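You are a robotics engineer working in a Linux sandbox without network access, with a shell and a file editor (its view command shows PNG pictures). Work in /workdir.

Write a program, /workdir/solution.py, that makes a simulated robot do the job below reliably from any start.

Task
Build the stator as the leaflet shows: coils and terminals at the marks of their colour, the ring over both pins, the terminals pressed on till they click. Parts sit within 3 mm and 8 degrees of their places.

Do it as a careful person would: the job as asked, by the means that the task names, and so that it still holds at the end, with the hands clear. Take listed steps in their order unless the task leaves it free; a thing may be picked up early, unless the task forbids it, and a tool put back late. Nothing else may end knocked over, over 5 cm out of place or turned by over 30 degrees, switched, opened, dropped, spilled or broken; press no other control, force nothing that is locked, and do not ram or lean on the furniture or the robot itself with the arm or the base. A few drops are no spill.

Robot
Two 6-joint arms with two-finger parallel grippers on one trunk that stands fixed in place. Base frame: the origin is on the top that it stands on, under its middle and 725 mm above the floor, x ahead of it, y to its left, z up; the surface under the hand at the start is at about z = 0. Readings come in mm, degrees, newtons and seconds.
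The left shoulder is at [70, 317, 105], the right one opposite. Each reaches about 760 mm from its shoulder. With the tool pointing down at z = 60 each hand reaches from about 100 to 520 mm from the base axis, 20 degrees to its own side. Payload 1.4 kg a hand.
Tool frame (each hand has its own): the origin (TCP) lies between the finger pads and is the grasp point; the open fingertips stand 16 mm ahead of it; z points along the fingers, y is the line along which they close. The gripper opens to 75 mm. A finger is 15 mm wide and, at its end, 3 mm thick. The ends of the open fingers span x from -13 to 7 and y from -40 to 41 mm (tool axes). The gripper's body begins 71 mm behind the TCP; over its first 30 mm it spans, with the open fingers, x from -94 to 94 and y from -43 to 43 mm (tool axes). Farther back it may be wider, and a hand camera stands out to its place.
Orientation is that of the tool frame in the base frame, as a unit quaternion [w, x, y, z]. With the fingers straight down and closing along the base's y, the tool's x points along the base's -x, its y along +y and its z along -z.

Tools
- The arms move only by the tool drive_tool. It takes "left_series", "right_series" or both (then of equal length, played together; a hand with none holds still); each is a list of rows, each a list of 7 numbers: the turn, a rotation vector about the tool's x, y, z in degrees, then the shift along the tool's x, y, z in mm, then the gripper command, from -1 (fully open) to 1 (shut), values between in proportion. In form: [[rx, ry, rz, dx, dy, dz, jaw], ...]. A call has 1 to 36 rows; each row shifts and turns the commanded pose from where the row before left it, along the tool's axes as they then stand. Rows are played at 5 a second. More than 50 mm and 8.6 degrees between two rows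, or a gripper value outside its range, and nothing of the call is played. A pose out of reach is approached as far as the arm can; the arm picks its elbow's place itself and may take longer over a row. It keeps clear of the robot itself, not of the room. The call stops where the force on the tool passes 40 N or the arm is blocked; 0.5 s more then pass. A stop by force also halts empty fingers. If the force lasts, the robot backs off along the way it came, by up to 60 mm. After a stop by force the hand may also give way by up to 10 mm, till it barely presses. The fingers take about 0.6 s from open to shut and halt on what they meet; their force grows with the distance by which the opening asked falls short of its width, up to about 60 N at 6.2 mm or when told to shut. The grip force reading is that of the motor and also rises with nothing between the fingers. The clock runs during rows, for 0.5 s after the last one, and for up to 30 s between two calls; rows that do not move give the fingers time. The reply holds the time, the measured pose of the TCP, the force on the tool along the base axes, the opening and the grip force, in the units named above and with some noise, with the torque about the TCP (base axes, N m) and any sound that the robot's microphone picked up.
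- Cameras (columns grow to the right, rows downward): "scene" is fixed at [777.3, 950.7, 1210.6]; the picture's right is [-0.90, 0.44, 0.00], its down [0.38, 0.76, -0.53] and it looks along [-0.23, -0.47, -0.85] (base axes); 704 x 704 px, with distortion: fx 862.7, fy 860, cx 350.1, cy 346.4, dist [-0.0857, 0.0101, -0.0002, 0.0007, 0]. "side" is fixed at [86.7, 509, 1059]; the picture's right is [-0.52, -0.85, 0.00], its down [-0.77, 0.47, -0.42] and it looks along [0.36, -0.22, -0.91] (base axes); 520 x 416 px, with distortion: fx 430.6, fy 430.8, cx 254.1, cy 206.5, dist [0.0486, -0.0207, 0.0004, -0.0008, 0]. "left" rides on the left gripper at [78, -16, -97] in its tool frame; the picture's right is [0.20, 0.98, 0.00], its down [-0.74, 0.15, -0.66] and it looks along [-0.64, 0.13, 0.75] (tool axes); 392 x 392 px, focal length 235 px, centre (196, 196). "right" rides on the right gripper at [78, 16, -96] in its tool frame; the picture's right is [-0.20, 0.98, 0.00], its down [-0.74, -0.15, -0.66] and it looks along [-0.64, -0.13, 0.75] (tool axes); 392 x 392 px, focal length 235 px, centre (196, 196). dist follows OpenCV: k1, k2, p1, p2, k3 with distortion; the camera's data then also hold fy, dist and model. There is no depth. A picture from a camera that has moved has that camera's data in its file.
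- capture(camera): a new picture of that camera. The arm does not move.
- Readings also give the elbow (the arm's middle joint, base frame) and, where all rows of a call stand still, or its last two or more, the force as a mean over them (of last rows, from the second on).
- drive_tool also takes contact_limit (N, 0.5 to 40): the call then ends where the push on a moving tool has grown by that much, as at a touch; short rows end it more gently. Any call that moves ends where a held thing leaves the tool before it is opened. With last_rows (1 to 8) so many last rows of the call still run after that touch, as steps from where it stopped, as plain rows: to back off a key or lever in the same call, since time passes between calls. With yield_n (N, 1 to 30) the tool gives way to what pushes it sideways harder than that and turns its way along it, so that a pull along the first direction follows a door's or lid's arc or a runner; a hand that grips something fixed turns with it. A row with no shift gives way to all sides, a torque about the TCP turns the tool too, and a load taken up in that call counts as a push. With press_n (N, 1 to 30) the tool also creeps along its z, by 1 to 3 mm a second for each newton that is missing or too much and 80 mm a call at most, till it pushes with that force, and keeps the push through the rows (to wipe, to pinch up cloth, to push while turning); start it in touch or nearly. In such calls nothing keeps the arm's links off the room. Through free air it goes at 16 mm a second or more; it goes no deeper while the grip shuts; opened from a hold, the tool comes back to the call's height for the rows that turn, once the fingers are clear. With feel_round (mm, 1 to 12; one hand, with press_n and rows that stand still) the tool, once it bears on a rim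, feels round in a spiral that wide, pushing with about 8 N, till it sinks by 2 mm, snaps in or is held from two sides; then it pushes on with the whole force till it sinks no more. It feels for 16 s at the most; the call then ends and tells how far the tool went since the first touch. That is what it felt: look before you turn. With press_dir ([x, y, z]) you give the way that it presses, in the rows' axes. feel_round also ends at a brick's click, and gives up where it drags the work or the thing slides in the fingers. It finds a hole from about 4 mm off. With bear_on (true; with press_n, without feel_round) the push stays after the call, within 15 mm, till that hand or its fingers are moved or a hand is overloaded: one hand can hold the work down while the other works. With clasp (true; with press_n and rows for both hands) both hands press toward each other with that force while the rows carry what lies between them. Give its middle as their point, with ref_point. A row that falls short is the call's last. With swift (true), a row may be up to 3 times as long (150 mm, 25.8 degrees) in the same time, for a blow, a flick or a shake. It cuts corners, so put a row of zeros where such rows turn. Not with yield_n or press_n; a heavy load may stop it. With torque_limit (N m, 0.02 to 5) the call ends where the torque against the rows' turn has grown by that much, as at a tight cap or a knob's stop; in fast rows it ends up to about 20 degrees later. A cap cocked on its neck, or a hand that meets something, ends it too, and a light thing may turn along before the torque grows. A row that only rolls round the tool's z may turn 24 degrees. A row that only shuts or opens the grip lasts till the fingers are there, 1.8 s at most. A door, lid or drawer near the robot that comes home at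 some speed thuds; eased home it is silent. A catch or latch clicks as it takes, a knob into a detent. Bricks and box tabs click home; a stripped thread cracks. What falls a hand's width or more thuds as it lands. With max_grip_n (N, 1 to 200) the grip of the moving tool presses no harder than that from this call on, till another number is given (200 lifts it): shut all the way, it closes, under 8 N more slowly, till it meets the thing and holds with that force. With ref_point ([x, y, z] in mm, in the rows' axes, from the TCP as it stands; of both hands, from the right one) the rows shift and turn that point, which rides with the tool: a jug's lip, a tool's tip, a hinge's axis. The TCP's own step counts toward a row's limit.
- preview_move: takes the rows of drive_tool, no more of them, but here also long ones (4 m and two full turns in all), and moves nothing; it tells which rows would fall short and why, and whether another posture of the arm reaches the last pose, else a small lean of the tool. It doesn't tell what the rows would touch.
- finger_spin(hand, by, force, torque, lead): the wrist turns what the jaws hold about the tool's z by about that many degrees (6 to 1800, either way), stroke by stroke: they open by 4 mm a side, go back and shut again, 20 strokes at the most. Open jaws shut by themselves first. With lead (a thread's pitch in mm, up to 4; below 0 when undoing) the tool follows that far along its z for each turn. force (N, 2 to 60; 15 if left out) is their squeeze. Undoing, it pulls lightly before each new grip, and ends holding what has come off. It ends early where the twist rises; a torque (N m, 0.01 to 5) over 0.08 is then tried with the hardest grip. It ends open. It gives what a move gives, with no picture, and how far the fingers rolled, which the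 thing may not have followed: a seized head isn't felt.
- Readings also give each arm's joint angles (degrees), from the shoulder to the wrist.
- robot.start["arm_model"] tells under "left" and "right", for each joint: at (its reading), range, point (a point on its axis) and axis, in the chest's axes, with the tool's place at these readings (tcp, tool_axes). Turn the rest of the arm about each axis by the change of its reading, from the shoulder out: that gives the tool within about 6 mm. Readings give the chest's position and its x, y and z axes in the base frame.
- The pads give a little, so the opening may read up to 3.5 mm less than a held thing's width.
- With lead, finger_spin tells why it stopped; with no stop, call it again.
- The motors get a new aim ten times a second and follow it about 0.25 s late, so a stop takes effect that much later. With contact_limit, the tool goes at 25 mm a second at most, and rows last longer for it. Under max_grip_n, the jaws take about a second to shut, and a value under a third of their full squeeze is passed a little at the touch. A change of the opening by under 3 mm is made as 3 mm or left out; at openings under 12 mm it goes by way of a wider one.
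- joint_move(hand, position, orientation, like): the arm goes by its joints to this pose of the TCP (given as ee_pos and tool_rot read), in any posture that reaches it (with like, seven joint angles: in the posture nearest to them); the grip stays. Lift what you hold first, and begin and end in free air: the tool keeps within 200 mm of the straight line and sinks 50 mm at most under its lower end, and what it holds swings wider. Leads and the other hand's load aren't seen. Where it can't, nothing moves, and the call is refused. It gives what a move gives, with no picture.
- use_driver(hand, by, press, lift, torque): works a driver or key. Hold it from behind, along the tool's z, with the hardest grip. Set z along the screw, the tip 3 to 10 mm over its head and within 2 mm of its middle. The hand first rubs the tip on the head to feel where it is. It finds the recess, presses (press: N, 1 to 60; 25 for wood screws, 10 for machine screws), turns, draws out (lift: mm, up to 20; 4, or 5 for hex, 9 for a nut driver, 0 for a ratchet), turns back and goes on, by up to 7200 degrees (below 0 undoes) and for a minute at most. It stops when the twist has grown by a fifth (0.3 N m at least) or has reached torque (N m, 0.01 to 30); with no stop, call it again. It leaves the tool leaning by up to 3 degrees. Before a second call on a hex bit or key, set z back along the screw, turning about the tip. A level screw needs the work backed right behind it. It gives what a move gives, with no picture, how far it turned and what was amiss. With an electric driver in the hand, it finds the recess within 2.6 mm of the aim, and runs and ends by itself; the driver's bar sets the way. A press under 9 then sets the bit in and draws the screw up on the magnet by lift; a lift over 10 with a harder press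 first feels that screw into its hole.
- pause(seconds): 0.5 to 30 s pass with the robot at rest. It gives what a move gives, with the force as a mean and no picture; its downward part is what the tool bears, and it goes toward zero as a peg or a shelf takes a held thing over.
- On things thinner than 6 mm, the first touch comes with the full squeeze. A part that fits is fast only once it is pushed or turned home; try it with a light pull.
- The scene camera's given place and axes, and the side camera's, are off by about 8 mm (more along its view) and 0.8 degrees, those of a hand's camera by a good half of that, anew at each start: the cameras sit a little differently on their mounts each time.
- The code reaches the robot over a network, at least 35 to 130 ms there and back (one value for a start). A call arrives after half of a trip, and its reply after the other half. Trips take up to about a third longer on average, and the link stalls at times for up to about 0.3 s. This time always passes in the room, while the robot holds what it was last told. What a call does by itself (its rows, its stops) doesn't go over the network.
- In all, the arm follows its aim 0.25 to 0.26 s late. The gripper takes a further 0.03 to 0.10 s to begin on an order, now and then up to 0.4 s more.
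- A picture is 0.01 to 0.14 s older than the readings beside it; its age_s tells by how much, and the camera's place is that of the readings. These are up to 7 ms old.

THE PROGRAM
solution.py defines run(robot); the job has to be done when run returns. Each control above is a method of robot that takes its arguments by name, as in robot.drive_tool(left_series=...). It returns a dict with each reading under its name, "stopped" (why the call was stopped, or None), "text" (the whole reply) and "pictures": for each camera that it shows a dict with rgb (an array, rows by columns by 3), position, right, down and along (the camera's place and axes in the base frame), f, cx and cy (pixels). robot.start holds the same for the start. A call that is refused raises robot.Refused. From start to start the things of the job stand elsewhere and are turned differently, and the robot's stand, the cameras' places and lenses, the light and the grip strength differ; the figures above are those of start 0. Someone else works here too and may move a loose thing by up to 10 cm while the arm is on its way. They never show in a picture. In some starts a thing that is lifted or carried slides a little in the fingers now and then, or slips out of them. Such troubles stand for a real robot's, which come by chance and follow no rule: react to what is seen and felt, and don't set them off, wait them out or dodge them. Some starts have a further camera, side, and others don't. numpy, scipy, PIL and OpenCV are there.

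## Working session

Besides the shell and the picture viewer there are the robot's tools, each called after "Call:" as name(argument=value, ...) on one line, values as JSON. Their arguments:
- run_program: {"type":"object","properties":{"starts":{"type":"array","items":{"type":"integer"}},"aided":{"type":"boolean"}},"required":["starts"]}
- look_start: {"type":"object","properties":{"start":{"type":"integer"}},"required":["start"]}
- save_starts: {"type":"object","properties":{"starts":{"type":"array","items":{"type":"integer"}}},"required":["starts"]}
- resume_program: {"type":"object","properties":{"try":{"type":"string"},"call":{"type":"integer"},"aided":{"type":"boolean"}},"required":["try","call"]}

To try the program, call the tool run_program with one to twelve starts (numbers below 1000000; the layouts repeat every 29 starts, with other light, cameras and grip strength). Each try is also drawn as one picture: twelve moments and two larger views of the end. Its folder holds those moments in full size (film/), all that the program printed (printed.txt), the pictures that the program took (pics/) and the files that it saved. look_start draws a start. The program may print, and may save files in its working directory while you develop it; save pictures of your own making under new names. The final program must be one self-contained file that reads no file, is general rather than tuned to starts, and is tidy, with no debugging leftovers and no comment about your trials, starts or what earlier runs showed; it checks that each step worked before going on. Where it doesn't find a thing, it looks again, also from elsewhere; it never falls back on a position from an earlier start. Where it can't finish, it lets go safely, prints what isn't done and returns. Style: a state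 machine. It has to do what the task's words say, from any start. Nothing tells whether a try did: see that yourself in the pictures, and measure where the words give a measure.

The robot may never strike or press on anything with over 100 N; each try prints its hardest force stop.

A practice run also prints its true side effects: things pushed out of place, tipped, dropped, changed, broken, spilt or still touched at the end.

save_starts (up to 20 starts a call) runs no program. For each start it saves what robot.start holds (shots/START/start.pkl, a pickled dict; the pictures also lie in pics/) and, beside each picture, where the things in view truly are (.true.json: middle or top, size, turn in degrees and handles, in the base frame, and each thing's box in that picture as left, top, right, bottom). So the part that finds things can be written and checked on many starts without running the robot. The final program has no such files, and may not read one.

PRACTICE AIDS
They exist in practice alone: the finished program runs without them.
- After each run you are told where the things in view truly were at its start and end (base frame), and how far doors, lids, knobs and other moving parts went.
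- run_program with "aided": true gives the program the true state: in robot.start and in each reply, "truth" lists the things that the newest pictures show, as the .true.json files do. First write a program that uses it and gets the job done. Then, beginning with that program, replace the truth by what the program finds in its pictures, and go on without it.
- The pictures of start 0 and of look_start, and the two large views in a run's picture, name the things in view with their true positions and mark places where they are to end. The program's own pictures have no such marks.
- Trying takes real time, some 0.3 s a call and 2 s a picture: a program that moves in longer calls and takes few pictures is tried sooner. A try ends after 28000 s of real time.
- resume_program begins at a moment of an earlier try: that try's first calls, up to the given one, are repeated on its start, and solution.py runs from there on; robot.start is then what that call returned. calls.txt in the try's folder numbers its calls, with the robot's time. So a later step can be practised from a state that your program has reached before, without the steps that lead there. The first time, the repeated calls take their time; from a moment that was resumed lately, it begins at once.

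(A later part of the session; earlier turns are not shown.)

```bash
cd /workdir; cat src/j_worker.py
```

```text
# ---------------------------------------------------------------------------------------------- moving and looking

WRISTS = np.array([turn(-lean * Y) @ turn(tilt * X) @ turn(roll * Z) @ FLIP for lean in range(-30, 61, 15)
                   for tilt in range(-40, 41, 20) for roll in range(-105, 106, 30)])
SIGHT = np.array([0, -0.28, 0.96])

# How far a part may lie from where it is thought to be in the fingers: shifts and turns in the tool's axes.
HOLD_SPREADS = {"coil": (2, 0.7, 2, 1.5, 6, 1.5), "terminal": (2, 0.7, 0.4, 0.7, 1.5, 0.7), "ring": (4, 2, 3, 3, 6, 4)}


class Trouble(Exception):
    """A step didn't work."""


class Worker:
    """An arm at the bench: it travels, looks, and takes and lets go of parts."""

    def __init__(self, arm, world):
        self.arm, self.world = arm, world
        self.held = None
        self.in_hand, self.hold_quality = np.eye(4), 0.0
        self.chance = np.random.default_rng(0)

    @property
    def load(self):
        return None if self.held is None else apply(self.in_hand, self.held.shape.edges[::12, 0])

    def drive(self, path, **options):
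        stopped = self.arm.drive(path, **options)
        if stopped:
            note("STOPPED", stopped[:110], self.arm.read("ft_force"))
        if self.held and (self.arm.width < 8 or "left the tool" in (stopped or "")):
            part, self.held = self.held, None
            part.pose = self.arm.pose @ self.in_hand
            self.world.lose(part)
            raise Trouble(f"the {part} has slipped out")
        return stopped

    def travel(self, goal):
        arm, obstacles = self.arm, Obstacles(self.world, self.held)
        if not slack(goal) > -1:
            raise Trouble("a pose is out of reach")
        arm.anchor()
        for leeway, count in ((1, 0), (1, 56), (4, 56), (8, 112)):
            swerves = self.chance.normal(0, [25, 6, 6, 10, 10, 25], (count, 6))
            path = plan_path(arm, obstacles, goal, arm.span, self.load, leeway, swerves)
            stopped = self.drive(path + [goal]) if path else BARRED
            if not stopped:
                return
            if stopped != BARRED:
                raise Trouble("the arm was stopped on its way")
        arm.bar(goal)
        raise Trouble("there is no clear way")

    def within_reach(self, pose):
        """The hand's pose, leaned about the foot of what it holds as little as keeps the joints off their stops."""
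        points = apply(pose, front_points(self.arm.span, self.load) if self.held is None else self.load)
        foot, axis = np.r_[points.mean(0)[:2], points[:, 2].min()], polar(1, bearing(pose[:3, 3] - self.arm.base) + 90)
        poses = np.array([shift(foot) @ turn(lean * axis) @ shift(-foot) @ pose for lean in sorted(range(-15, 16), key=abs)])
        return poses[np.minimum(slack(self.arm.joints_for(poses)), 1.5).argmax()]

    def travel_to(self, pose):
        self.travel(self.arm.joints_for(self.within_reach(pose)))

    def look(self):
        view = self.arm.look()
        if self.held:
            self.held.pose = view.hand @ self.in_hand
        return view

    def viewpoints(self, point, distance):
        """The clear postures in which the camera sees a point from that far, and the side from which it does in each."""
        arm, obstacles = self.arm, Obstacles(self.world, self.held)
        hands = shift(point) @ turn(bearing(point - arm.base) * Z) @ WRISTS @ shift(-apply(arm.eye, distance * SIGHT))
        joints, towards = arm.joints_for(hands), (hands @ arm.eye)[:, :3, 3] - point
        keep = (slack(joints) > 3) & (towards[:, 2] > 0.3 * distance) & (flying_height(arm, joints, arm.span, self.load) > CRUISE)
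        if keep.any():
            sight_line = apply(arm.eye, np.linspace(20, distance - 70, 12)[:, None] * SIGHT)
            keep[keep] = ((travel_depths(arm, obstacles, joints[keep], arm.span, self.load).max(-1) < 0)
                          & (obstacles.depth(hands[keep], sight_line, 2) < 0))
        return joints[keep], towards[keep] / distance

    def look_at(self, point, distance, side=Z):
        """Takes a picture of a point, or of the nearest that can be, from about that far and from about that side."""
        if not self.held:
            self.arm.open_to(70)
        options, handy = [], self.arm.base * [1, 1, 0] + polar(320, bearing(point - self.arm.base), point[2])
        for target in np.linspace(point, handy, 7):
            for factor in (0.75, 1, 1.25, 1.55, 1.9) * (not options):
                for joints, towards in zip(*self.viewpoints(target, factor * distance)):
                    cost = norm(joints - self.arm.aim) / 80 + (8 if side is Z else 25) * (1 - towards @ side) + 4 * abs(np.log(factor))
                    options.append((joints, cost + self.chance.uniform(0, 0.6)))
        if not options:
            raise Trouble("the camera can't get there")
        self.travel(min(options, key=lambda option: option[1])[0])
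        return self.look()

    def some_side(self, attempt):
        """The side from which to look: from above, but every other time aslant, since a face may glare or be hidden."""
        return polar(0.5, self.chance.uniform(0, 360), 0.87) if attempt % 2 else Z

    def see_housing(self, view, sigma=(8, 8, 8, 2, 2, 2), reaches=(5, 3, 2, 1.5)):
        """The housing's pose by a view, or None."""
        view = view.among([(part.shape, part.pose) for part in self.world.parts])
        guess = self.world.housing
        for search in (False, True):
            if search:
                pose = find_housing(view, guess[:2, 3] - 170, guess[:2, 3] + 170)[1]
                guess = pose @ turn(180 * Z) if pose[:3, 0] @ guess[:3, 0] < 0 else pose
                sigma, reaches = (15, 15, 15, 4, 4, 4), (7, 5, 3, 2, 1.5)
            pose, share, length = fit_pose([(view, housing_shape())], guess, sigma, reaches)
            if share > 0.3 and length > 150 and colour_agreement(view, housing_shape(), pose) > 0.4:
                return pose
        return None

    def see_ring(self, view, ring, housing):
        """The pose of the ring on the housing by a view; it has some play on its pins."""
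        view = view.among([(part.shape, part.pose) for part in self.world.parts if part.kind == "terminal"])
        place = housing @ shift(COIL_TOP * Z)
        found = refined(view, replace(ring, pose=place), (1, 1, 1, 0.5, 0.5, 1), (3, 2, 1.5))
        other = seek_ring(view, place)
        note("ring", found.quality, other.quality, difference(other.pose, place))
        if other.sure and other.quality > 1.3 * found.quality and norm(other.place[:2] - place[:2, 3]) > 2.5:
            ring.pose, ring.placed, ring.detail = self.world.housing @ inverse(housing) @ other.pose, False, 0.0
            raise Trouble("the ring has left its place")
        return found.pose if found.sure else place

    def learn(self, view, housing):
        """Takes a sighting of the housing into the arm's calibration."""
        self.arm.sightings.append((view.joints, inverse(view.pose) @ housing))
        self.world.housing = self.arm.calibrate(self.world.housing)
        self.arm.placed(view)

    def line(self, pose, mm=12, shake=False, **options):
        """Moves the hand straight to a pose. Returns why it stopped early, or None."""
        arm, pose = self.arm, self.within_reach(pose)
        start = arm.hand_pose(arm.aim)
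        count = int(norm(pose[:3, 3] - start[:3, 3]) / mm) + 1
        path = list(arm.joints_for(np.array([between(start, pose, (row + 1) / count) for row in range(count)])))
        if not slack(np.array(path)).min() > -2:
            raise Trouble("a pose is out of reach")
        return self.drive(path[:-1] + shaken(path[-1]) if shake else path, **options)

    def lift(self, height, **options):
        """Moves the hand straight up or down, as far as the arm allows."""
        arm = self.arm
        steps = np.linspace(0, height, int(abs(height) / 8) + 2)[1:]
        path = arm.joints_for(np.array([raised(arm.hand_pose(arm.aim), step) for step in steps]))
        self.drive(list(itertools.takewhile(lambda joints: slack(joints) > -1, path)) or [arm.aim], **options)

    def settle(self, pose, tolerance=0.9):
        """Brings the hand to a pose in free air, as closely as the joints' friction allows."""
        arm, pose = self.arm, self.within_reach(pose)
        for _ in range(3):
            if self.line(pose, shake=True):
                raise Trouble("the hand was stopped")
            arm.aim, arm.adrift = arm.aim + 0.8 * (arm.joints - arm.aim), True
            note("  settle", difference(arm.pose, pose))
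            if norm(difference(arm.pose, pose)[:3] * [1, 1, 0.5]) < tolerance:
                break

    def lower(self, pose):
        """Lowers the hand to a pose, and makes up for what it falls short."""
        aim = pose
        for _ in range(3):
            stopped = self.line(aim, 6, contact_limit=10)
            gap = difference(pose, self.arm.pose)[:3]
            note("  lower", -gap, self.arm.read("ft_force"))
            if stopped and gap[2] < -4.5:
                raise Trouble("something is under the fingers")
            if stopped or norm(gap * [0.6, 0.6, 1]) < 1.1:
                break
            aim = shift(gap) @ aim

    def inspect(self, view, part):
        self.world.observe(view, part)
        if part not in self.world.parts:
            raise Trouble(f"the {part} isn't where it was")

    def look_closely(self, part):
        self.inspect(self.look_at(part.place, 125 + 1.5 * part.shape.radius, self.some_side(part.failures)), part)

    def hover(self, part, goals, direct=True):
        """Brings the open hand over a part until the plan for it stands. Returns the move, or None if there is none."""
        arm, move = self.arm, None
        for attempt in range(6):
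            move = plan_move(self.world, arm, part, goals, direct, favourite=move and move.grasp)
            if move is None:
                return None
            gap = difference(raised(move.hand, HOVER), arm.hand_pose(arm.aim))
            note("take", part, part.place, part.pose[2, :3], bearing(part.pose[:3, 0]), part.quality, part.evidence, "grasp", grasps_of(part.kind).index(move.grasp), move.goal, move.cost, gap)
            if attempt and norm(gap[:3]) < 12 and norm(gap[3:]) < 14:
                return move
            arm.open_to(move.grasp.width + SPARE + 16)
            self.travel_to(raised(move.hand, HOVER))
            self.inspect(self.look(), part)
        raise Trouble(f"the {part} can't be made out")

    def take(self, part, move):
        """Grips a part from the hover and lifts it."""
        arm, grasp = self.arm, move.grasp
        arm.open_to(move.opening)
        self.settle(raised(move.hand, 18), 2.5)
        self.lower(move.hand)
        arm.grip(0)
        note("shut", arm.width, arm.read("grasp_force"), arm.read("ft_force"))
        if not -4.5 < arm.width - grasp.width < 2.5:
            self.let_go(move.opening)
            raise Trouble(f"the {part} isn't gripped")
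        gap = apply(inverse(arm.pose), move.hand[:3, 3]) * [1, 0, 1]
        self.held, self.in_hand, self.hold_quality = part, shift(gap) @ inverse(grasp.pose), 0.0
        self.lift(HOVER + 8)
        self.check_hold(self.look())
        note("in hand", difference(self.in_hand, inverse(grasp.pose)))

    def check_hold(self, view):
        """Measures how the held part lies in the hand; if it has slid or swung about the fingertips, it is sought more widely."""
        part, own = self.held, view.moved(inverse(view.hand))

        def fitted(pose, spread=1.0, reaches=(6, 4, 2.5, 1.5)):
            return refined(own, replace(part, pose=pose), spread * np.array(HOLD_SPREADS[part.kind]), reaches, 10)

        def outline(pose):
            return own.project(apply(pose, part.shape.corners))

        found = max(fitted(self.in_hand, reaches=(3, 2, 1.5)), fitted(self.in_hand), key=lambda fit: fit.quality)
        turned = right_way_round(own, found, found)
        if turned.pose[:3, 2] @ found.pose[:3, 2] < 0:
            self.in_hand, part.evidence, found = turned.pose, turned.evidence, fitted(turned.pose)
            note("FLIPPED", part.evidence)
        slides = [turn(angle * Y) for angle in (15, -15, 32, -32)] + [shift(5 * way) for way in (Z, X, -X)]
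        slides += [turn(angle * Z) for angle in (4, -4, 8, -8) if part.kind == "ring"]
        for slide in slides:
            other = fitted(shift(10 * Z) @ slide @ shift(-10 * Z) @ self.in_hand, 1.5)
            moved = norm(outline(other.pose) - outline(self.in_hand), axis=1).mean() > 2.5
            found = other if moved and other.quality > max(1.3 * found.quality + 10, 0.55 * self.hold_quality) else found
        note("hold", found.quality, difference(found.pose, self.in_hand), self.arm.width)
        if found.quality:
            self.in_hand, self.hold_quality = found.pose, max(self.hold_quality, found.quality)
        part.pose = view.hand @ self.in_hand

    def correct_range(self, rise):
        """Where a touch has told that the held part is higher than thought, shifts it along the camera's line of sight."""
        ray = self.in_hand[:3, 3] - self.arm.eye[:3, 3]
        self.in_hand = shift(ray * np.clip(rise, -6, 6) / (self.arm.pose[2, :3] @ ray)) @ self.in_hand

    def touch_down(self, pose, beyond):
        """Lowers the hand until it touches, at about that pose. A stop well above it may be the joints' friction."""
        for limit in (5, 8, 12):
            stopped = self.line(raised(pose, -beyond), 3, contact_limit=limit)
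            note("  down", bool(stopped), difference(self.arm.pose, pose))
            if not stopped or self.arm.pose[2, 3] < pose[2, 3] + 3:
                break

    def drag(self, part):
        """Rakes a part away from where it can't be gripped. Returns whether there was a way to."""
        arm = self.arm
        for attempt in range(2):
            plan = plan_drag(self.world, arm, part)
            if plan is None:
                return False
            arm.open_to(0)
            hand, stroke = plan
            note("drag", part, part.place, stroke, hand[:3, 3], arm.joints_for(hand))
            self.travel_to(raised(hand, HOVER))
            if not attempt:
                self.inspect(self.look(), part)
        self.settle(raised(hand, 22), 2.5)
        self.lower(hand)
        count = int(norm(stroke) / 30) + 1
        for _ in range(count):
            if self.line(shift(stroke / count + (hand - arm.pose)[2, 3] * Z) @ arm.hand_pose(arm.aim), 5, contact_limit=20):
                break
            note("  raked", difference(arm.pose, hand), arm.read("ft_force"))
        self.line(shift(-4 * stroke / norm(stroke) + 4 * Z) @ arm.hand_pose(arm.aim))
        self.lift(HOVER)
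        part.pose, part.detail = shift(stroke) @ part.pose, 0.0
        self.world.observe(self.look_at(part.place - stroke / 4, 170 + part.shape.radius), part)
        return True

    def push_down(self, point, force):
        """Presses on a point with the nearly shut fingertips."""
        arm, obstacles = self.arm, Obstacles(self.world)
        hands = shift(point) @ spin(2, np.arange(0, 360, 15.0)) @ FLIP @ shift([-0.6, 0, -16])
        joints = np.nan_to_num(arm.joints_for(hands))
        depths = np.maximum(arm_depth(arm, obstacles, joints, 7, 1), self_depth(arm, joints) + 10).clip(-10)
        hand = hands[(depths + norm(joints - arm.aim, axis=1) / 50 + 100 * (slack(joints) < 4)).argmin()]
        arm.open_to(7)
        self.travel_to(raised(hand, 30))
        self.settle(raised(hand, 12))
        self.touch_down(hand, -1)
        self.press(force, 12)
        note("pushed", difference(arm.pose, hand), arm.clicks)
        self.lift(HOVER + 8)

    def carry(self, pose, **options):
        """Moves the held part straight to a pose."""
        return self.line(pose @ inverse(self.in_hand), **options)

    def press(self, force, rows, **options):
        """Presses straight down for as long as that many rows take, and eases off. Returns why it stopped early, or None."""
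        arm = self.arm
        down = (-arm.pose[2, :3]).tolist()
        stopped = self.drive([arm.aim] * rows, press_n=force, press_dir=down, **options)
        note("  bearing", arm.pose[2, 3], arm.read("ft_force"))
        if force > 5:
            self.drive([arm.aim] * 10, press_n=1, press_dir=down)
            note("  eased", arm.pose[2, 3], arm.read("ft_force"))
        return stopped

    def let_go(self, width):
        """Opens the fingers and lifts them clear."""
        arm = self.arm
        if self.held:
            self.held.pose, self.held = arm.pose @ self.in_hand, None
        arm.grip(width)
        note("  opened", arm.pose[2, 3], arm.read("ft_force"))
        self.lift(HOVER)
        note("  lifted", arm.pose[2, 3])
```

```bash
cd /workdir; sed -n 1,400p src/k_job.py
```

```text
# ---------------------------------------------------------------------------------------------- the job

STEPS = [("coil", colour, 4) for colour in COLOURS] + [("ring", RED, 1)] + [("terminal", colour, 1) for colour in (YELLOW, RED, BLUE)]
PATIENCE = 60


class Job:
    """The state machine. Each state is a method that returns the next one, and a Trouble in any leads to recover."""

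    def __init__(self, robot):
        self.robot = robot
        self.world = World()
        self.arms = [Arm(robot, side) for side in ("left", "right")]
        self.arm = self.worker = None
        self.cameras, self.views = {}, []
        self.places = {}
        self.part = self.move = None
        self.promise = np.ones(self.world.cells.shape[:2])
        self.most_placed = self.effort = self.searches = self.pushes = 0
        self.coils_checked = False

    def run(self, state=None):
        """The effort counts the steps since the job last got on; where it passes the patience, the job is given up."""
        state = state or self.fold_arms
        while state:
            note("STATE", state.__name__)
            try:
                state = state()
            except (Trouble, self.robot.Refused) as trouble:
                print(f"Trouble: {trouble}.")
                state = self.recover if self.world.leaflet is not None else self.fold_arms
                self.effort += 1 if self.world.leaflet is not None else 12
                if self.effort > PATIENCE + 4:
                    state = self.give_up

    # ------------------------------------------------------------------ getting to know the bench

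    def fold_arms(self):
        for arm in self.arms:
            arm.drive([np.array([arm.aim[0], *FOLDS[0], 0, arm.aim[5]])])
        return self.find_bench

    def fixed_view(self, name, pose=None, bodies=()):
        return View(self.robot.capture(camera=name)["pictures"][name], pose, bodies)

    def find_bench(self):
        """Finds the housing roughly, gives the work to the nearer arm and swings the other away."""
        world = self.world
        views = {name: self.fixed_view(name) for name in ("scene", "side") if name in self.robot.start["pictures"]}
        found = {name: find_housing(view) for name, view in views.items()}
        score, world.housing = max(found.values(), key=lambda item: item[0])
        for swing, arm in itertools.product((0, -40, 40, -80), self.arms):
            if score < 4:
                arm.drive([np.array([swing * np.sign(arm.base[1]), *FOLDS[0], 0, 0])] * 2)
                score, world.housing = max((score, world.housing), find_housing(arm.look()), key=lambda item: item[0])
        note("housing", score, [item[0] for item in found.values()], world.housing[:3, 3])
        self.cameras = {name: (views[name], pose if norm(pose[:3, 3] - world.housing[:3, 3]) < 60 else None) for name, (_, pose) in found.items()}
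        self.arm, idle = sorted(self.arms, key=lambda arm: norm(arm.base - world.housing[:3, 3]))
        idle.drive([np.array([50 * np.sign(idle.base[1]), *FOLDS[0], 0, 0])])
        world.stand, world.idle_arm = self.arm.base, idle_blocks(idle)
        self.worker = Worker(self.arm, world)
        return self.overview

    def overview(self):
        """Looks at the housing from high up, and finds the leaflet beyond it."""
        world, worker, arm = self.world, self.worker, self.arm
        middle, outward = world.housing[:3, 3], bearing(world.housing[:3, 3] - arm.base)
        for point, distance in ((middle, 320), *((middle + polar(150, outward + side, 60), 420) for side in (40, -40))):
            with suppress(Trouble):
                self.views.append(worker.look_at(point, distance))
                housing = worker.see_housing(self.views[-1])
                if housing is not None:
                    worker.learn(self.views[-1], housing)
        if not arm.sightings:
            raise Trouble("the housing isn't found")
        for view, housing in self.cameras.values():
            if housing is not None:
                view.pose = shift(world.housing[:3, 3] - housing[:3, 3]) @ view.pose
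        fixed = [view for view, housing in self.cameras.values() if housing is not None]
        score, leaflet = find_leaflet([arm.placed(view) for view in self.views] + fixed, world.housing)
        note("leaflet", score, leaflet[:3, 3], bearing(leaflet[:3, 0]))
        world.leaflet = leaflet
        return self.calibrate

    def calibrate(self):
        """Looks at the housing in many postures, to learn where the readings lead, where the fingers are and where the pins are."""
        world, worker, arm = self.world, self.worker, self.arm
        views, pins = [], np.zeros(2)
        for distance, width in zip((240, 240, 200, 200, 170, 170, 170, 200, 170), itertools.cycle((20, 55, 32, 10, 70))):
            arm.open_to(width)
            joints, sides = worker.viewpoints(apply(world.housing, RIM * Z), distance)
            joints = joints[sides[:, 2] > 0.6]
            if not len(joints):
                continue
            known = np.array([sighting[0] for sighting in arm.sightings] + [arm.aim])
            novelty = norm((joints[:, None] - known) * [1, 1, 1, 1, 1.5, 0.7], axis=-1).min(1)
            with suppress(Trouble):
                worker.travel(joints[(novelty - norm(joints - arm.aim, axis=1) / 8).argmax()])
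            views.append(worker.look())
            housing = worker.see_housing(views[-1])
            if housing is not None:
                shots = [(views[-1].among([(housing_shape(), housing)]), pins_shape())]
                pins += [fit_pose(shots, housing @ turn(yaw * Z), [0.3] * 6, (2,))[1] for yaw in (0, 180)]
                worker.learn(views[-1], housing)
        if pins[1] > pins[0]:
            world.housing = world.housing @ turn(180 * Z)
            arm.sightings = [(joints, seen @ turn(180 * Z)) for joints, seen in arm.sightings]
        share = arm.calibrate_fingers(views)
        note("calibrated", len(arm.sightings), pins, share, arm.errors, difference(arm.eye, arm.mount), world.housing[:3, 3])
        for view in self.views + views:
            world.observe(arm.placed(view))
        self.views = []
        return self.survey

    def wanting(self, kind, colour, placed=False):
        """How many parts of a sort aren't yet known, or aren't yet placed."""
        needed = next((step[2] for step in STEPS if step[:2] == (kind, colour)), 0)
        return needed - sum((part.kind, part.colour) == (kind, colour) and (part.placed if placed else part.known) for part in self.world.parts)

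    def all_known(self):
        return all(self.wanting(kind, colour) <= 0 for kind, colour, _ in STEPS)

    def near(self, place, radius):
        return np.exp(-(norm(self.world.cells[..., :2] - place[:2], axis=-1) / radius) ** 2)

    def hints(self):
        """For each cell of the bench, how likely a missing part is there: near where one was lost, or at a speck of colour."""
        world = self.world
        hints = 0.02 * self.near(world.housing[:3, 3], 500)
        for name, (first, _) in self.cameras.items():
            view = self.fixed_view(name, first.pose, world.bodies() + [(labels_shape(), world.housing)])
            tints = view.likeness[..., :3].sum(-1) * view.uncovered()
            specks = tints * (cv2.dilate(cv2.blur(tints, (41, 41)), np.ones((41, 41))) < 0.4)
            specks, green = (sample(image, view.project(world.cells + 15 * Z)) for image in
                             (cv2.GaussianBlur(specks, (0, 0), 3), cv2.blur(view.likeness[..., TABLE], (5, 5))))
            hints += specks * cv2.erode(cv2.dilate(np.uint8(green > 0.6), np.ones((25, 25))), np.ones((27, 27)))
        hints = hints * self.promise + sum(0.1 * self.near(place, 110) for place in world.lost)
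        return hints * ramp(norm(world.cells - self.arm.base, axis=-1), 950, 600) * ramp(norm(world.cells - world.housing[:3, 3], axis=-1), 800, 500)

    def survey(self):
        """Looks wherever the top hasn't been seen well lately, until all parts are known."""
        world = self.world
        hints, fresh = self.hints(), 1
        for _ in range(14):
            if self.all_known():
                break
            doubts = sum(0.2 * self.near(part.place, 30) for part in world.parts if not part.known)
            merit = cv2.GaussianBlur((hints + doubts) * fresh * ramp(world.detail, 0.9, 0.6), (0, 0), 7)
            point = world.cells.reshape(-1, 3)[merit.argmax()]
            fresh *= 1 - 0.9 * self.near(point, 110)
            self.promise *= 1 - 0.5 * self.near(point, 110)
            with suppress(Trouble):
                world.observe(self.worker.look_at(point, 230, self.worker.some_side(self.searches // 2)))
            note("survey", point, len(world.parts), sum(part.sure for part in world.parts))
        if self.all_known():
            world.parts = [part for part in world.parts if part.known]
        world.lost = []
        return self.choose

    def search(self):
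        """Starts the survey anew, because a part isn't where it was."""
        self.world.parts = [part for part in self.world.parts if part.sure or part.failures < 2]
        self.world.detail[:] = 0
        self.effort, self.searches = self.effort + 4, self.searches + 1
        return self.survey

    # ------------------------------------------------------------------ fetching

    def free_places(self, kind, colour):
        """Where a part of this sort may go, as poses in the housing's frame."""
        if kind == "coil":
            taken = [self.slot_of(place) for part, place in self.places.items() if part.placed and part.kind == "coil"]
            return np.array([slot_pose(slot) for slot in range(12) if slot_colour(slot) == colour and slot not in taken])
        ring = shift(COIL_TOP * Z)
        return ring[None] if kind == "ring" else ring @ post_pose(colour) @ spin(2, np.arange(0, 360, 15.0))

    @staticmethod
    def slot_of(place):
        return round(bearing(place[:3, 3]) / 30) % 12

    def release_poses(self, part):
        """A coil is let go a little above its place, since the fingers have no room lower down."""
        return raised(self.world.housing, 4 * (part.kind == "coil")) @ self.free_places(part.kind, part.colour)

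    def choose(self):
        """Picks the next part in the leaflet's order, the handiest of its sort."""
        world = self.world
        placed = sum(part.placed for part in world.parts)
        if placed > self.most_placed:
            self.most_placed, self.effort, self.searches = placed, 0, 0
        if self.effort > PATIENCE:
            return self.give_up
        if self.all_known():
            world.lost = []
        for kind, colour, _ in STEPS:
            if kind != "coil" and not self.coils_checked:
                return self.check_coils
            if self.wanting(kind, colour, placed=True) > 0:
                parts = [part for part in world.loose(kind, colour) if part.sure or part.failures < 2]
                if not parts or world.lost:
                    return self.search
                moves = [plan_move(world, self.arm, part, self.release_poses(part), detours=False) for part in parts]
                costs = [(move.cost if move else 20) + 10 * part.failures + 50 * (not part.sure) for move, part in zip(moves, parts)]
                self.part = parts[np.argmin(costs)]
                return self.fetch
        return self.check_all

    def fetch(self):
        worker, part = self.worker, self.part
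        self.move, self.effort = None, self.effort + 1
        if part.detail < 1 or not part.sure:
            sort = str(part)
            worker.look_closely(part)
            if str(part) != sort:
                return self.choose
        for place in self.free_places(part.kind, part.colour):
            if part not in self.places and self.is_over(part, self.world.housing @ place):
                self.places[part], self.pushes = place, 0
                return self.check_seat
        self.move = worker.hover(part, self.release_poses(part))
        return self.pick_up if self.move else self.make_room

    def make_room(self):
        """Rakes a part that can't be gripped to a handier place, or takes a neighbour out of the way."""
        worker, stuck = self.worker, self.part
        loose = [part for part in self.world.parts if part.sure and not part.placed and part is not stuck]
        neighbours = sorted((part for part in loose if part.gap_to(stuck) < 35), key=stuck.gap_to)
        if (stuck.failures % 2 == 0 or not neighbours) and worker.drag(stuck):
            return self.choose
        for self.part in neighbours:
            self.move = worker.hover(self.part, self.release_poses(self.part), direct=False)
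            if self.move:
                return self.pick_up
            if worker.drag(self.part):
                return self.choose
        self.part = stuck
        raise Trouble(f"there is no way to take the {stuck}")

    def pick_up(self):
        part = self.part
        self.worker.take(part, self.move)
        if self.move.goal is None:
            return self.set_down
        self.places[part] = self.free_places(part.kind, part.colour)[self.move.goal]
        self.pushes = 0
        return {"coil": self.insert_coil, "ring": self.lay_ring, "terminal": self.fit_terminal}[part.kind]

    def set_down(self):
        """Sets the held part down on the bench, to take it again with a better grasp."""
        worker, arm, part, move = self.worker, self.arm, self.part, self.move
        worker.travel_to(raised(move.pose, HOVER) @ inverse(worker.in_hand))
        worker.check_hold(worker.look())
        worker.carry(raised(move.pose, 9), contact_limit=12)
        worker.touch_down(move.pose @ inverse(worker.in_hand), 5)
        worker.let_go(move.grasp.width + SPARE)
        part.failed_grasps = part.failed_grasps[-1:]
        arm.grip(move.grasp.width + SPARE + 16)
        worker.inspect(worker.look(), part)
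        return self.choose

    # ------------------------------------------------------------------ fitting

    def aim(self):
        """Measures the held part and the housing in one picture. Returns the part's place as this posture has it."""
        worker = self.worker
        view = worker.look()
        worker.check_hold(view)
        housing = worker.see_housing(view, (4, 4, 4, 1, 1, 1))
        if housing is None:
            raise Trouble("the housing can't be made out")
        note("housing", difference(housing, self.world.housing))
        place = housing @ self.places[self.part]
        if self.part.kind == "terminal":
            ring = next(part for part in self.world.parts if part.kind == "ring")
            place = worker.see_ring(view, ring, housing) @ shift(-COIL_TOP * Z) @ self.places[self.part]
            place = place @ turn(bearing((inverse(place) @ self.part.pose)[:3, 0]) * Z)
        hand = raised(place, 5) @ inverse(worker.in_hand)
        if angle_between(hand[:3, 2], -Z) > 24 or not slack(self.arm.joints_for(hand)) > 0:
            raise Trouble(f"the {self.part} has turned in the fingers")
        return place

    def bring_over(self, height):
        """Carries the held part to that height over its place. Returns the place."""
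        worker = self.worker
        worker.travel_to(raised(self.world.housing @ self.places[self.part], height) @ inverse(worker.in_hand))
        return self.aim()

    def line_up(self, place, height):
        """Holds the part just over its place, as exactly as picture and joints allow. Returns the place."""
        self.worker.settle(raised(place, height + 1) @ inverse(self.worker.in_hand), 2)
        place = self.aim()
        if norm(self.offset(place)[:2]) > 0.9 or norm(self.offset(place)[3:]) * self.part.shape.radius > 50:
            self.worker.settle(raised(place, height) @ inverse(self.worker.in_hand))
        note("lined up", self.offset(place))
        return place

    def offset(self, place):
        """How far the held part lies from a place by the readings, in that place's axes."""
        return difference(inverse(place) @ self.arm.pose @ self.worker.in_hand, np.eye(4))

    def touch(self, place, down, enough):
        """Lowers the held part to the height down, and leans on it if it stops over enough. Returns the height it gets to."""
        self.worker.carry(raised(place, down), mm=4, contact_limit=8)
        note("in", self.offset(place))
        if self.offset(place)[2] > enough:
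            self.worker.press(5, 6)
            note("leant", self.offset(place))
        return self.offset(place)[2]

    def slide_in(self, place, clear, down, enough):
        """Lowers the held part from the height clear to the height down; where it stops over enough, it feels for the way in."""
        for attempt in range(4):
            place = self.line_up(place, clear)
            if self.touch(place, down, enough) > enough:
                self.worker.press(8, 2, feel_round=3 + attempt)
                note("felt", self.offset(place))
            if self.offset(place)[2] < enough:
                return
            self.worker.lift(clear + 4 - self.offset(place)[2])
        raise Trouble(f"the {self.part} doesn't go in")

    def insert_coil(self):
        """Lowers the coil between its neighbours a little farther out, where the gap is wider, and then into its slot."""
        worker, slot = self.worker, self.slot_of(self.places[self.part])
        place = self.bring_over(72)
        if any(part.placed and abs(wrap(30 * (self.slot_of(other) - slot))) == 30 for part, other in self.places.items()):
            worker.settle(place @ shift([4, 0, 56]) @ inverse(worker.in_hand), 1.3)
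            if worker.carry(place @ shift([4, 0, 42]), mm=4, contact_limit=10) and self.offset(place)[2] > 47:
                raise Trouble(f"the {self.part} meets its neighbour")
        self.slide_in(place, 34, 4, 16)
        worker.let_go(self.move.grasp.width + 5)
        return self.check_seat

    def lay_ring(self):
        self.slide_in(self.bring_over(34), 18, -3, 6)
        self.worker.let_go(self.move.grasp.width + 8)
        return self.check_seat

    def fit_terminal(self):
        """Lowers the terminal onto its post and presses till it clicks. One that stops high has met the post's top."""
        worker, arm = self.worker, self.arm
        clicks, place = arm.clicks, self.bring_over(36)
        for attempt in range(5):
            place = self.line_up(place, 16)
            height, stopped = self.touch(place, -1, 4), None
            if attempt and height > 4 and arm.clicks == clicks:
                worker.press(8, 2, feel_round=2 + attempt)
                note("felt", self.offset(place))
            for force in (15, 25, 30):
                if arm.clicks == clicks and self.offset(place)[2] < (8 if force == 15 else 4):
                    stopped = worker.press(force, 8)
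                    note("pressed", self.offset(place), arm.clicks - clicks)
            self.part.clicked = arm.clicks > clicks
            if self.part.clicked or stopped and abs(height) < 2 and norm(self.offset(place)[:2]) < 3:
                worker.let_go(self.move.grasp.width + 8)
                return self.check_seat
            if not attempt and height > 4:
                worker.correct_range(SOCKET_DEPTH - height)
            worker.lift(20 - self.offset(place)[2])
        raise Trouble(f"the {self.part} doesn't go on")

    # ------------------------------------------------------------------ checking

    def measure(self, views, part):
        """The part as views of the housing show it at or over its place, or None. Only views from two sides tell its height well."""
        place, views = self.world.housing @ self.places[part], [view.among(self.world.bodies(part)) for view in views]
        sigma = (2, 2, 5, 2, 2, 2) if part.kind == "ring" else (0.5, 0.5, 5, 2, 2, 2)
        lifts = (0, 4, 9, 16, 24, 30) if part.kind == "coil" else (0, 4, 9, 14)
        fits = [refined(view, replace(part, pose=raised(place, lift)), sigma, (3, 2, 1.5), 15) for view in views for lift in lifts]
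        fits += [seek_ring(view, place) for view in views if part.kind == "ring"]
        best = max(fits, key=lambda fit: fit.quality, default=None)
        if best and len(views) > 1:
            best.pose = fit_pose([(view, part.shape) for view in views], best.pose, (2, 2, 8, 2, 2, 2), (4, 3, 2, 1.5))[0]
        note("MEASURE", part, best and difference(inverse(place) @ best.pose, np.eye(4)), [round(fit.quality) for fit in fits])
        return best if best and best.quality else None

    def housing_views(self, *views):
        """The views that show the housing, placed by it."""
        found = [(view, self.worker.see_housing(view, (4, 4, 4, 1, 1, 1))) for view in views]
        return [view.moved(self.world.housing @ inverse(housing)) for view, housing in found if housing is not None]

    def side_views(self):
        """Two views of the housing, from its left and from its right."""
        middle = apply(self.world.housing, COIL_TOP * Z)
        sides = [polar(0.57, bearing(middle - self.arm.base) + angle, 0.82) for angle in (-90, 90)]
        return self.housing_views(*(self.worker.look_at(middle, 180, side) for side in sides))

    @staticmethod
    def is_over(part, place, height=None):
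        """Whether a part stands in line with a place, and not higher than that; or else so low that a push would seat it."""
        offset = difference(inverse(place) @ part.pose, np.eye(4))
        upright = angle_between(part.pose[:3, 2], place[:3, 2]) < 7 and (part.kind == "terminal" or abs(offset[5]) < 6)
        return upright and norm(offset[:2]) < 2.5 and offset[2] < (height or (26 if part.kind == "coil" else 10))

    def check_seat(self):
        """Looks whether the part that was let go sits in its place, from two sides if it doesn't seem so."""
        part = self.part
        place = self.world.housing @ self.places[part]
        part.pose, part.placed, part.detail = place, False, 0.0
        found = self.measure(self.housing_views(self.worker.look()), part)
```

```bash
cd /workdir; sed -n 400,490p src/k_job.py
```

```text
        found = self.measure(self.housing_views(self.worker.look()), part)
        if not (part.clicked or found and self.is_over(found, place, 3)):
            found = self.measure(self.side_views(), part)
        if part.clicked or found and self.is_over(found, place, 3 + self.pushes) and (part.kind != "terminal" or self.pushes > 1):
            part.placed = part.sure = True
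            return self.choose
        if found is None:
            self.world.lose(part)
            return self.search
        part.pose = found.pose
        if self.is_over(part, place) and self.pushes < 3:
            return self.push_home
        part.failures += 1
        return self.choose

    def push_home(self):
        worker, part = self.worker, self.part
        self.pushes += 1
        clicks = self.arm.clicks
        points = {"coil": [[1, 0, 25.5]], "terminal": [[0, 0, 14]], "ring": [polar(54, -75, RING_TOP - COIL_TOP)]}[part.kind]
        worker.push_down(apply(part.pose, points[0]), 30 if part.kind == "terminal" else 12)
        part.clicked = part.clicked or self.arm.clicks > clicks
        return self.check_seat

    def check_parts(self, parts):
        """Measures placed parts once more. Returns the next state if one of them isn't home; no part is doubted thrice."""
        views = self.side_views()
        for part in parts:
            found = self.measure(views, part)
            if part.doubts < 2 and not (found and self.is_over(found, part.pose, 3)):
                self.part, self.pushes, part.doubts, part.clicked = part, 0, part.doubts + 1, False
                return self.check_seat
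        return None

    def check_coils(self):
        state = self.check_parts([part for part in self.world.parts if part.placed])
        self.coils_checked = state is None
        return state or self.choose

    def check_all(self):
        return self.check_parts([part for part in self.world.parts if part.placed and part.kind != "coil"]) or self.finish

    # ------------------------------------------------------------------ trouble and the end

    def recover(self):
        """Lifts the hand clear, and sets aside what it holds."""
        worker, arm, part = self.worker, self.arm, self.part
        if part and not part.placed:
            part.detail, part.failures = 0.0, part.failures + 1
            part.failed_grasps += (self.move.grasp,) if self.move else ()
        if arm.pose[2, 3] < 150:
            worker.lift(45)
        if part in self.places and part not in self.world.parts and norm(apply(inverse(self.world.housing), part.place)[:2]) < 80:
            self.world.parts.append(part)
            return self.check_seat
        if not worker.held:
            return self.choose
        worker.check_hold(worker.look())
        self.move = plan_rest(self.world, arm, part, replace(self.move.grasp, pose=inverse(worker.in_hand)))
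        return self.set_down if self.move else self.give_up

    def give_up(self):
        """Sets down what the hand still holds, and says what isn't done."""
        worker = self.worker
        with suppress(Trouble, self.robot.Refused):
            if worker and worker.held:
                worker.lift(-3 - flying_height(self.arm, self.arm.aim, self.arm.span, worker.load), contact_limit=5)
                worker.let_go(self.arm.width + 10)
        for kind, colour, _ in STEPS:
            if self.wanting(kind, colour, placed=True) > 0:
                print(f"Not done: {self.wanting(kind, colour, placed=True)} x {Part(kind, colour, None)} not in place.")
        if not any(self.wanting(kind, colour, placed=True) for kind, colour, _ in STEPS):
            print("Not done: the last look doesn't show all parts to be home.")
        return self.finish

    def finish(self):
        with suppress(Trouble, self.robot.Refused):
            if self.worker:
                self.worker.travel(np.array([self.arm.aim[0], *FOLDS[0], 0, 0]))
        return None


def run(robot):
    Job(robot).run()
```

```bash
cd /workdir; cat src/a_geometry.py src/b_shape.py src/c_models.py src/e_kinematics.py
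```

```text
"""Builds the stator: twelve coils into the housing, the ring over its pins, three terminals onto the ring.

Lengths are in mm and angles in degrees. A pose is a 4 x 4 matrix, in the base frame unless said otherwise.
"""
import copy
import heapq
import itertools
import re
from contextlib import suppress
from dataclasses import dataclass, replace
from functools import cached_property, lru_cache

import cv2
import numpy as np
from scipy.optimize import least_squares
from scipy.spatial import ConvexHull
from scipy.spatial.transform import Rotation

# ---------------------------------------------------------------------------------------------- geometry

X, Y, Z = np.eye(3)
norm = np.linalg.norm


def turn(vector):
    """The pose that turns by a rotation vector."""
    pose = np.eye(4)
    pose[:3, :3] = cv2.Rodrigues(np.radians(np.asarray(vector, float)))[0]
    return pose


def shift(vector):
    pose = np.eye(4)
    pose[:3, 3] = vector
    return pose


def inverse(pose):
    return np.linalg.inv(pose)


def apply(pose, points):
    return np.asarray(points, float) @ pose[:3, :3].T + pose[:3, 3]


def rotation_vector(pose):
    return Rotation.from_matrix(pose[:3, :3]).as_rotvec(degrees=True)


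def nudge(pose, step):
    """Shifts a pose by step[:3] and turns it about its own origin by step[3:], both in the outer axes."""
    result = turn(step[3:]) @ pose
    result[:3, 3] = pose[:3, 3] + step[:3]
    return result


def difference(pose, origin):
    """The step that nudges origin into pose."""
    return np.r_[pose[:3, 3] - origin[:3, 3], rotation_vector(pose @ inverse(origin))]


def between(start, end, share):
    return nudge(start, share * difference(end, start))


def raised(pose, height):
    return shift(height * Z) @ pose


def bearing(vector):
    return np.degrees(np.arctan2(vector[1], vector[0]))


def polar(radius, angle, z=0.0):
    return np.array([radius * np.cos(np.radians(angle)), radius * np.sin(np.radians(angle)), z])


def angle_between(a, b):
    return np.degrees(np.arccos(np.clip(a @ b / norm(a) / norm(b), -1, 1)))


def wrap(angle):
    return (angle + 180) % 360 - 180


def ramp(value, zero, one):
    return np.clip((value - zero) / (one - zero), 0, 1)


def grid(*axes):
    return np.stack(np.meshgrid(*axes), -1).astype(float)
# ---------------------------------------------------------------------------------------------- shapes

RED, YELLOW, BLUE, COPPER, GREY, DARK, BRASS, TABLE, NOTHING = range(9)
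COLOURS = {RED: "red", YELLOW: "yellow", BLUE: "blue"}


class Shape:
    """A rigid body made of convex blocks, each given by its corners and its material."""

    def __init__(self, blocks, spacing=1.5):
        self.blocks = [(np.asarray(corners, float), material) for corners, material in blocks]
        self.spacing = spacing
        self.materials = np.array([material for _, material in blocks])
        self.corners = np.vstack([corners for corners, _ in self.blocks])
        self.radius = norm(self.corners, axis=1).max()
        self.hulls = [ConvexHull(corners) for corners, _ in self.blocks]
        faces = [np.unique(hull.equations.round(4) + 0.0, axis=0) for hull in self.hulls]
        most = max(map(len, faces))
        self.planes = np.array([np.resize(planes, (most, 4)) for planes in faces], np.float32)
        self.middles = np.array([(corners.min(0) + corners.max(0)) / 2 for corners, _ in self.blocks])
        self.radii = np.array([norm(corners - middle, axis=1).max() for (corners, _), middle in zip(self.blocks, self.middles)])

    @cached_property
    def edges(self):
        """Points along the edges that lie in no other block, with the edge's direction, its faces' normals and its material."""
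        rows = []
        for (corners, material), hull in zip(self.blocks, self.hulls):
            for face, neighbours in enumerate(hull.neighbors):
                for opposite, other in enumerate(neighbours):
                    normals = hull.equations[[face, other], :3]
                    if other > face and normals[0] @ normals[1] < 0.9999:
                        a, b = corners[np.delete(hull.simplices[face], opposite)]
                        count = max(1, round(norm(b - a) / self.spacing))
                        rows += [[a + (b - a) * (k + 0.5) / count, (b - a) / norm(b - a), *normals, [material] * 3] for k in range(count)]
        rows = np.array(rows)
        return rows[self.distance(rows[:, 0]) > -0.05]

    def distance(self, points):
        """How far the points lie outside the body at least; below zero inside it."""
        heights = points.astype(np.float32) @ self.planes[..., :3].reshape(-1, 3).T + self.planes[..., 3].ravel()
        return heights.reshape(len(points), *self.planes.shape[:2]).max(2).min(1)

    def cast(self, origin, rays):
        """Range, material and normal where each unit ray first meets the body."""
        ranges, materials, normals = np.full(len(rays), np.inf), np.full(len(rays), NOTHING), np.zeros((len(rays), 3))
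        offsets = self.middles - origin
        ray, block = np.nonzero(rays @ offsets.T > np.sqrt(np.maximum((offsets ** 2).sum(1) - self.radii ** 2, 0)))
        planes = self.planes[block]
        slope = np.einsum("nfk,nk->nf", planes[..., :3], rays[ray].astype(np.float32))
        slope[slope == 0] = 1e-9
        crossing = -(self.planes[..., :3] @ origin + self.planes[..., 3]).astype(np.float32)[block] / slope
        entries = np.where(slope < 0, crossing, -np.inf)
        entry = entries.max(1)
        hits = np.flatnonzero((entry > 0) & (entry < np.where(slope > 0, crossing, np.inf).min(1)))
        hits = hits[np.argsort(-entry[hits])]
        ranges[ray[hits]] = entry[hits]
        materials[ray[hits]] = self.materials[block[hits]]
        normals[ray[hits]] = planes[hits, entries[hits].argmax(1), :3]
        return ranges, materials, normals


def prism(outline, low, high):
    return [[x, y, z] for x, y in outline for z in (low, high)]


def box(x0, x1, y0, y1, z0, z1):
    return prism(itertools.product((x0, x1), (y0, y1)), z0, z1)


def mirrored(outline):
    """An outline together with its mirror image in y; points on the axis are kept once."""
    return [*outline, *((x, -y) for x, y in outline if y)]


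def cylinder(radius, low, high, centre=(0, 0), sides=16):
    return prism([polar(radius, 360 * k / sides)[:2] + centre[:2] for k in range(sides)], low, high)


def annulus(inner, outer, low, high, material, sides=36):
    angles = np.linspace(0, 360, sides + 1)
    return [(prism([polar(radius, angle)[:2] for radius in (inner, outer) for angle in pair], low, high), material)
            for pair in zip(angles, angles[1:])]
# ---------------------------------------------------------------------------------------------- the parts

FLOOR, RIM, COIL_TOP, PIN_TOP, RING_TOP, POST_TOP = 20.0, 59.0, 71.0, 85.0, 82.7, 97.0
SOCKET_DEPTH = 12.0
PINS = (-15, -135)
POSTS = {RED: 50, YELLOW: 90, BLUE: 130}


def slot_colour(slot):
    return slot // 2 % 3


def turned_blocks(angle, blocks):
    return [(apply(turn(angle * Z), corners), material) for corners, material in blocks]


@lru_cache(None)
def housing_shape():
    """Its origin is on the table under its middle; x points to the first red mark."""
    def wall(outline):
        return prism(outline(0), FLOOR, RIM - 0.9) + [[x, y, RIM] for x, y in outline(0.9)], GREY

    def flank(side):
        return wall(lambda cut: [(65.5 + 0.7 * cut, side * (3.9 + cut)), (70.4 + cut, side * (6.4 + 1.3 * cut)), (77.05, side * 8.2),
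                                 polar(77.5, side * 15)[:2], polar(65.8 + cut, side * 15)[:2]])

    back = wall(lambda cut: mirrored([(70.4 + cut, 6.4 + 1.3 * cut), (77.05, 8.2), (77.5, 0)]))
    blocks = annulus(30.3, 72, 10, FLOOR, GREY, 24)
    for slot in range(12):
        mark = box(71.9, 76.9, -7.95, 7.95, RIM - 1, RIM + 0.3), slot_colour(slot)
        blocks += turned_blocks(30 * slot, [flank(1), flank(-1), back, mark])
    return Shape(blocks, 2.5)


@lru_cache(None)
def labels_shape():
    """The marks run on down the housing's outside."""
    return Shape([block for slot in range(12) for block in turned_blocks(30 * slot, [(box(76, 78.5, -9, 9, RIM - 19, RIM - 2), slot_colour(slot))])])


@lru_cache(None)
def pins_shape():
    return Shape([(cylinder(2.4, RIM, PIN_TOP - 2, polar(71.5, angle), 8) + cylinder(1.4, RIM, PIN_TOP, polar(71.5, angle), 8), GREY)
                  for angle in PINS])


@lru_cache(None)
def coil_shape(colour):
    """x points to the dovetail and z to the end with the rib."""
    winding = [[x, y * (half - cut), z * height] for x, half in ((-12.5, 8), (2.1, 12)) for cut, height in ((0, 17), (5, 22.5))
               for y in (-1, 1) for z in (-1, 1)]
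    return Shape([(box(-14.5, -12.5, -9.65, 9.65, -25.5, 25.5), colour), (box(2.1, 4.1, -14.4, 14.4, -25.5, 25.5), colour),
                  (box(-12.5, 2.1, -2.75, 2.75, 22.5, 25.5), colour), (winding, COPPER),
                  (box(-17.5, -14.5, -8.9, 8.9, -16, 13.2), GREY),
                  (prism(mirrored([(4.1, 14.7), (10.4, 16.3), (12.5, 3.2)]), -16, 13.2), GREY),
                  (prism(mirrored([(12.5, 3.2), (17.5, 5.6)]), -16, 13.2), GREY)])


@lru_cache(None)
def ring_shape():
    """Its origin is in the middle of its underside, and its axes are the housing's when it is in place."""
    outside = [polar(7, angle)[:2] + [71.5, 0] for angle in range(-90, 91, 30)] + [(58, y) for y in np.linspace(9.4, -9.4, 5)]
    hole = [polar(3.2, angle)[:2] + [71.5, 0] for angle in range(-90, 270, 30)]
    ear = [(prism([outside[k - 1], outside[k], hole[k - 1], hole[k]], 0, 5.7), GREY) for k in range(12)]
    top = RING_TOP - COIL_TOP
    blocks = annulus(40.1, 62, 0, top, GREY, 48) + [block for angle in PINS for block in turned_blocks(angle, ear)]
    for colour, angle in POSTS.items():
        blocks += [(cylinder(9.25, top - 1, top + 0.4, polar(51, angle)), colour),
                   (cylinder(2.5, top, POST_TOP - COIL_TOP, polar(51, angle), 8), BRASS)]
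    return Shape(blocks, 2.0)


@lru_cache(None)
def terminal_shape(colour):
    """z points from the socket's mouth to the brass tip."""
    return Shape([(cylinder(7.6, -14, 7.1, sides=20), colour), (cylinder(2.2, 7.1, 14, sides=8), BRASS),
                  (cylinder(2.8, -14.02, -13, sides=12), BRASS)], 1.2)


@lru_cache(200)
def finger_shape(width):
    """Both fingers in the tool frame. A level gives z, the front and back x, and the inner and outer y."""
    levels = [(16, 6.5, -5.35, 0, 2.94), (-10, 6.6, -28.4, 0.74, 7.47), (-25, 6.8, -40.5, 1.77, 13.4), (-45, 6.3, -65, 3.2, 22.4)]
    blocks = []
    for side in (-1, 1):
        cuts = [[[x, side * (width / 2 + y), level[0]] for x in level[1:3] for y in level[3:]] for level in levels]
        blocks += [(lower + upper, DARK) for lower, upper in zip(cuts, cuts[1:])]
    return Shape(blocks)


@lru_cache(None)
def gripper_shape():
    """What carries the fingers."""
    return Shape([(box(-94, 8, -46, 46, -101, -66), DARK), (box(-80, 8, -62, 62, -66, -45), DARK)])


@lru_cache(None)
def leaflet_shape(margin=0):
    """Its origin is in the middle of its foot, and x points to the reader."""
    section = ((margin, 0), (margin - 150, 260 + margin), (-190 - margin, 0))
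    return Shape([([[x, y, z] for x, z in section for y in (-208 - margin, 208 + margin)], DARK)])
# ---------------------------------------------------------------------------------------------- kinematics

LOWEST = np.array([-148, -88, 2, -88, -88, -118.0])
HIGHEST = np.array([148, 118, 175, 88, 88, 118.0])
JOINT_AXES = (2, 1, 1, 1, 0, 2)
JOINT_ZEROS = (0, 0, 90, 90, 0, 0)
LINKS = ([20, 0, 0], [0, 0, 264], [245, 0, 60], [0, 0, -74], [0, 0, 0])
FLIP = np.diag([-1.0, 1, -1, 1])
TOOL = FLIP @ shift([44, 0, 166.3])
MASSES = ((1, 1.5, [0, 0, 132]), (2, 1.0, [122, 0, 30]), (3, 0.45, [0, 0, -37]), (4, 0.4, [0, 0, 0]), (5, 0.7, [-5, 0, -70]))


def spin(axis, angles):
    """Turns about one coordinate axis, for any array of angles."""
    angles = np.radians(angles)
    poses = np.tile(np.eye(4), (*np.shape(angles), 1, 1))
    a, b = (axis + 1) % 3, (axis + 2) % 3
    poses[..., a, a] = poses[..., b, b] = np.cos(angles)
    poses[..., b, a], poses[..., a, b] = np.sin(angles), -np.sin(angles)
    return poses


def link_poses(base, joints):
    poses = [np.eye(4)]
    for k, offset in enumerate((base, *LINKS)):
        poses.append(poses[-1] @ shift(offset) @ spin(JOINT_AXES[k], joints[..., k] - JOINT_ZEROS[k]))
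    return poses[1:]


def tool_pose(base, joints):
    return link_poses(base, joints)[-1] @ TOOL


def solve_joints(base, poses):
    """The joint angles that give tool poses, not a number where the arm is too short."""
    wrist = shift(-base) @ poses @ inverse(TOOL)
    swing = np.degrees(np.arctan2(wrist[..., 1, 3], wrist[..., 0, 3]))
    wrist = spin(2, -swing) @ wrist
    pitch = np.arctan2(wrist[..., 0, 2], wrist[..., 2, 2])
    x = wrist[..., 0, 3] - LINKS[3][2] * np.sin(pitch) - LINKS[0][0]
    z = wrist[..., 2, 3] - LINKS[3][2] * np.cos(pitch)
    upper, fore = norm(LINKS[1]), norm(LINKS[2])
    cosine = (x ** 2 + z ** 2 - upper ** 2 - fore ** 2) / (2 * upper * fore)
    bend = np.arccos(np.where(abs(cosine) <= 1, cosine, np.nan))
    shoulder = np.arctan2(x, z) - np.arctan2(fore * np.sin(bend), upper + fore * cosine)
    elbow = bend + np.arctan2(LINKS[2][2], LINKS[2][0])
    rest = [shoulder, elbow, pitch + np.pi - shoulder - elbow, np.arcsin(np.clip(-wrist[..., 1, 2], -1, 1)),
            np.arctan2(wrist[..., 1, 0], wrist[..., 1, 1])]
    return np.stack([swing, *np.degrees(rest)], -1)


def slack(joints):
    """How many degrees the joints stay from their nearest limit; the elbow's lies short of the straight arm, where it is unsteady."""
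    room = np.minimum(joints - LOWEST, HIGHEST - joints)
    room[..., 2] = np.minimum(room[..., 2], joints[..., 2] - 29)
    return np.nan_to_num(room.min(-1), nan=-99)


def gravity_torques(base, joints):
    links = link_poses(base, joints)
    torques = np.zeros(np.shape(joints))
    for link, mass, middle in MASSES:
        place = (links[link] @ [*middle, 1])[..., :3]
        for k in range(1, link + 1):
            lever = np.cross(links[k][..., :3, JOINT_AXES[k]], place - links[k][..., :3, 3])
            torques[..., k] -= 0.00981 * mass * lever[..., 2]
    return torques
```

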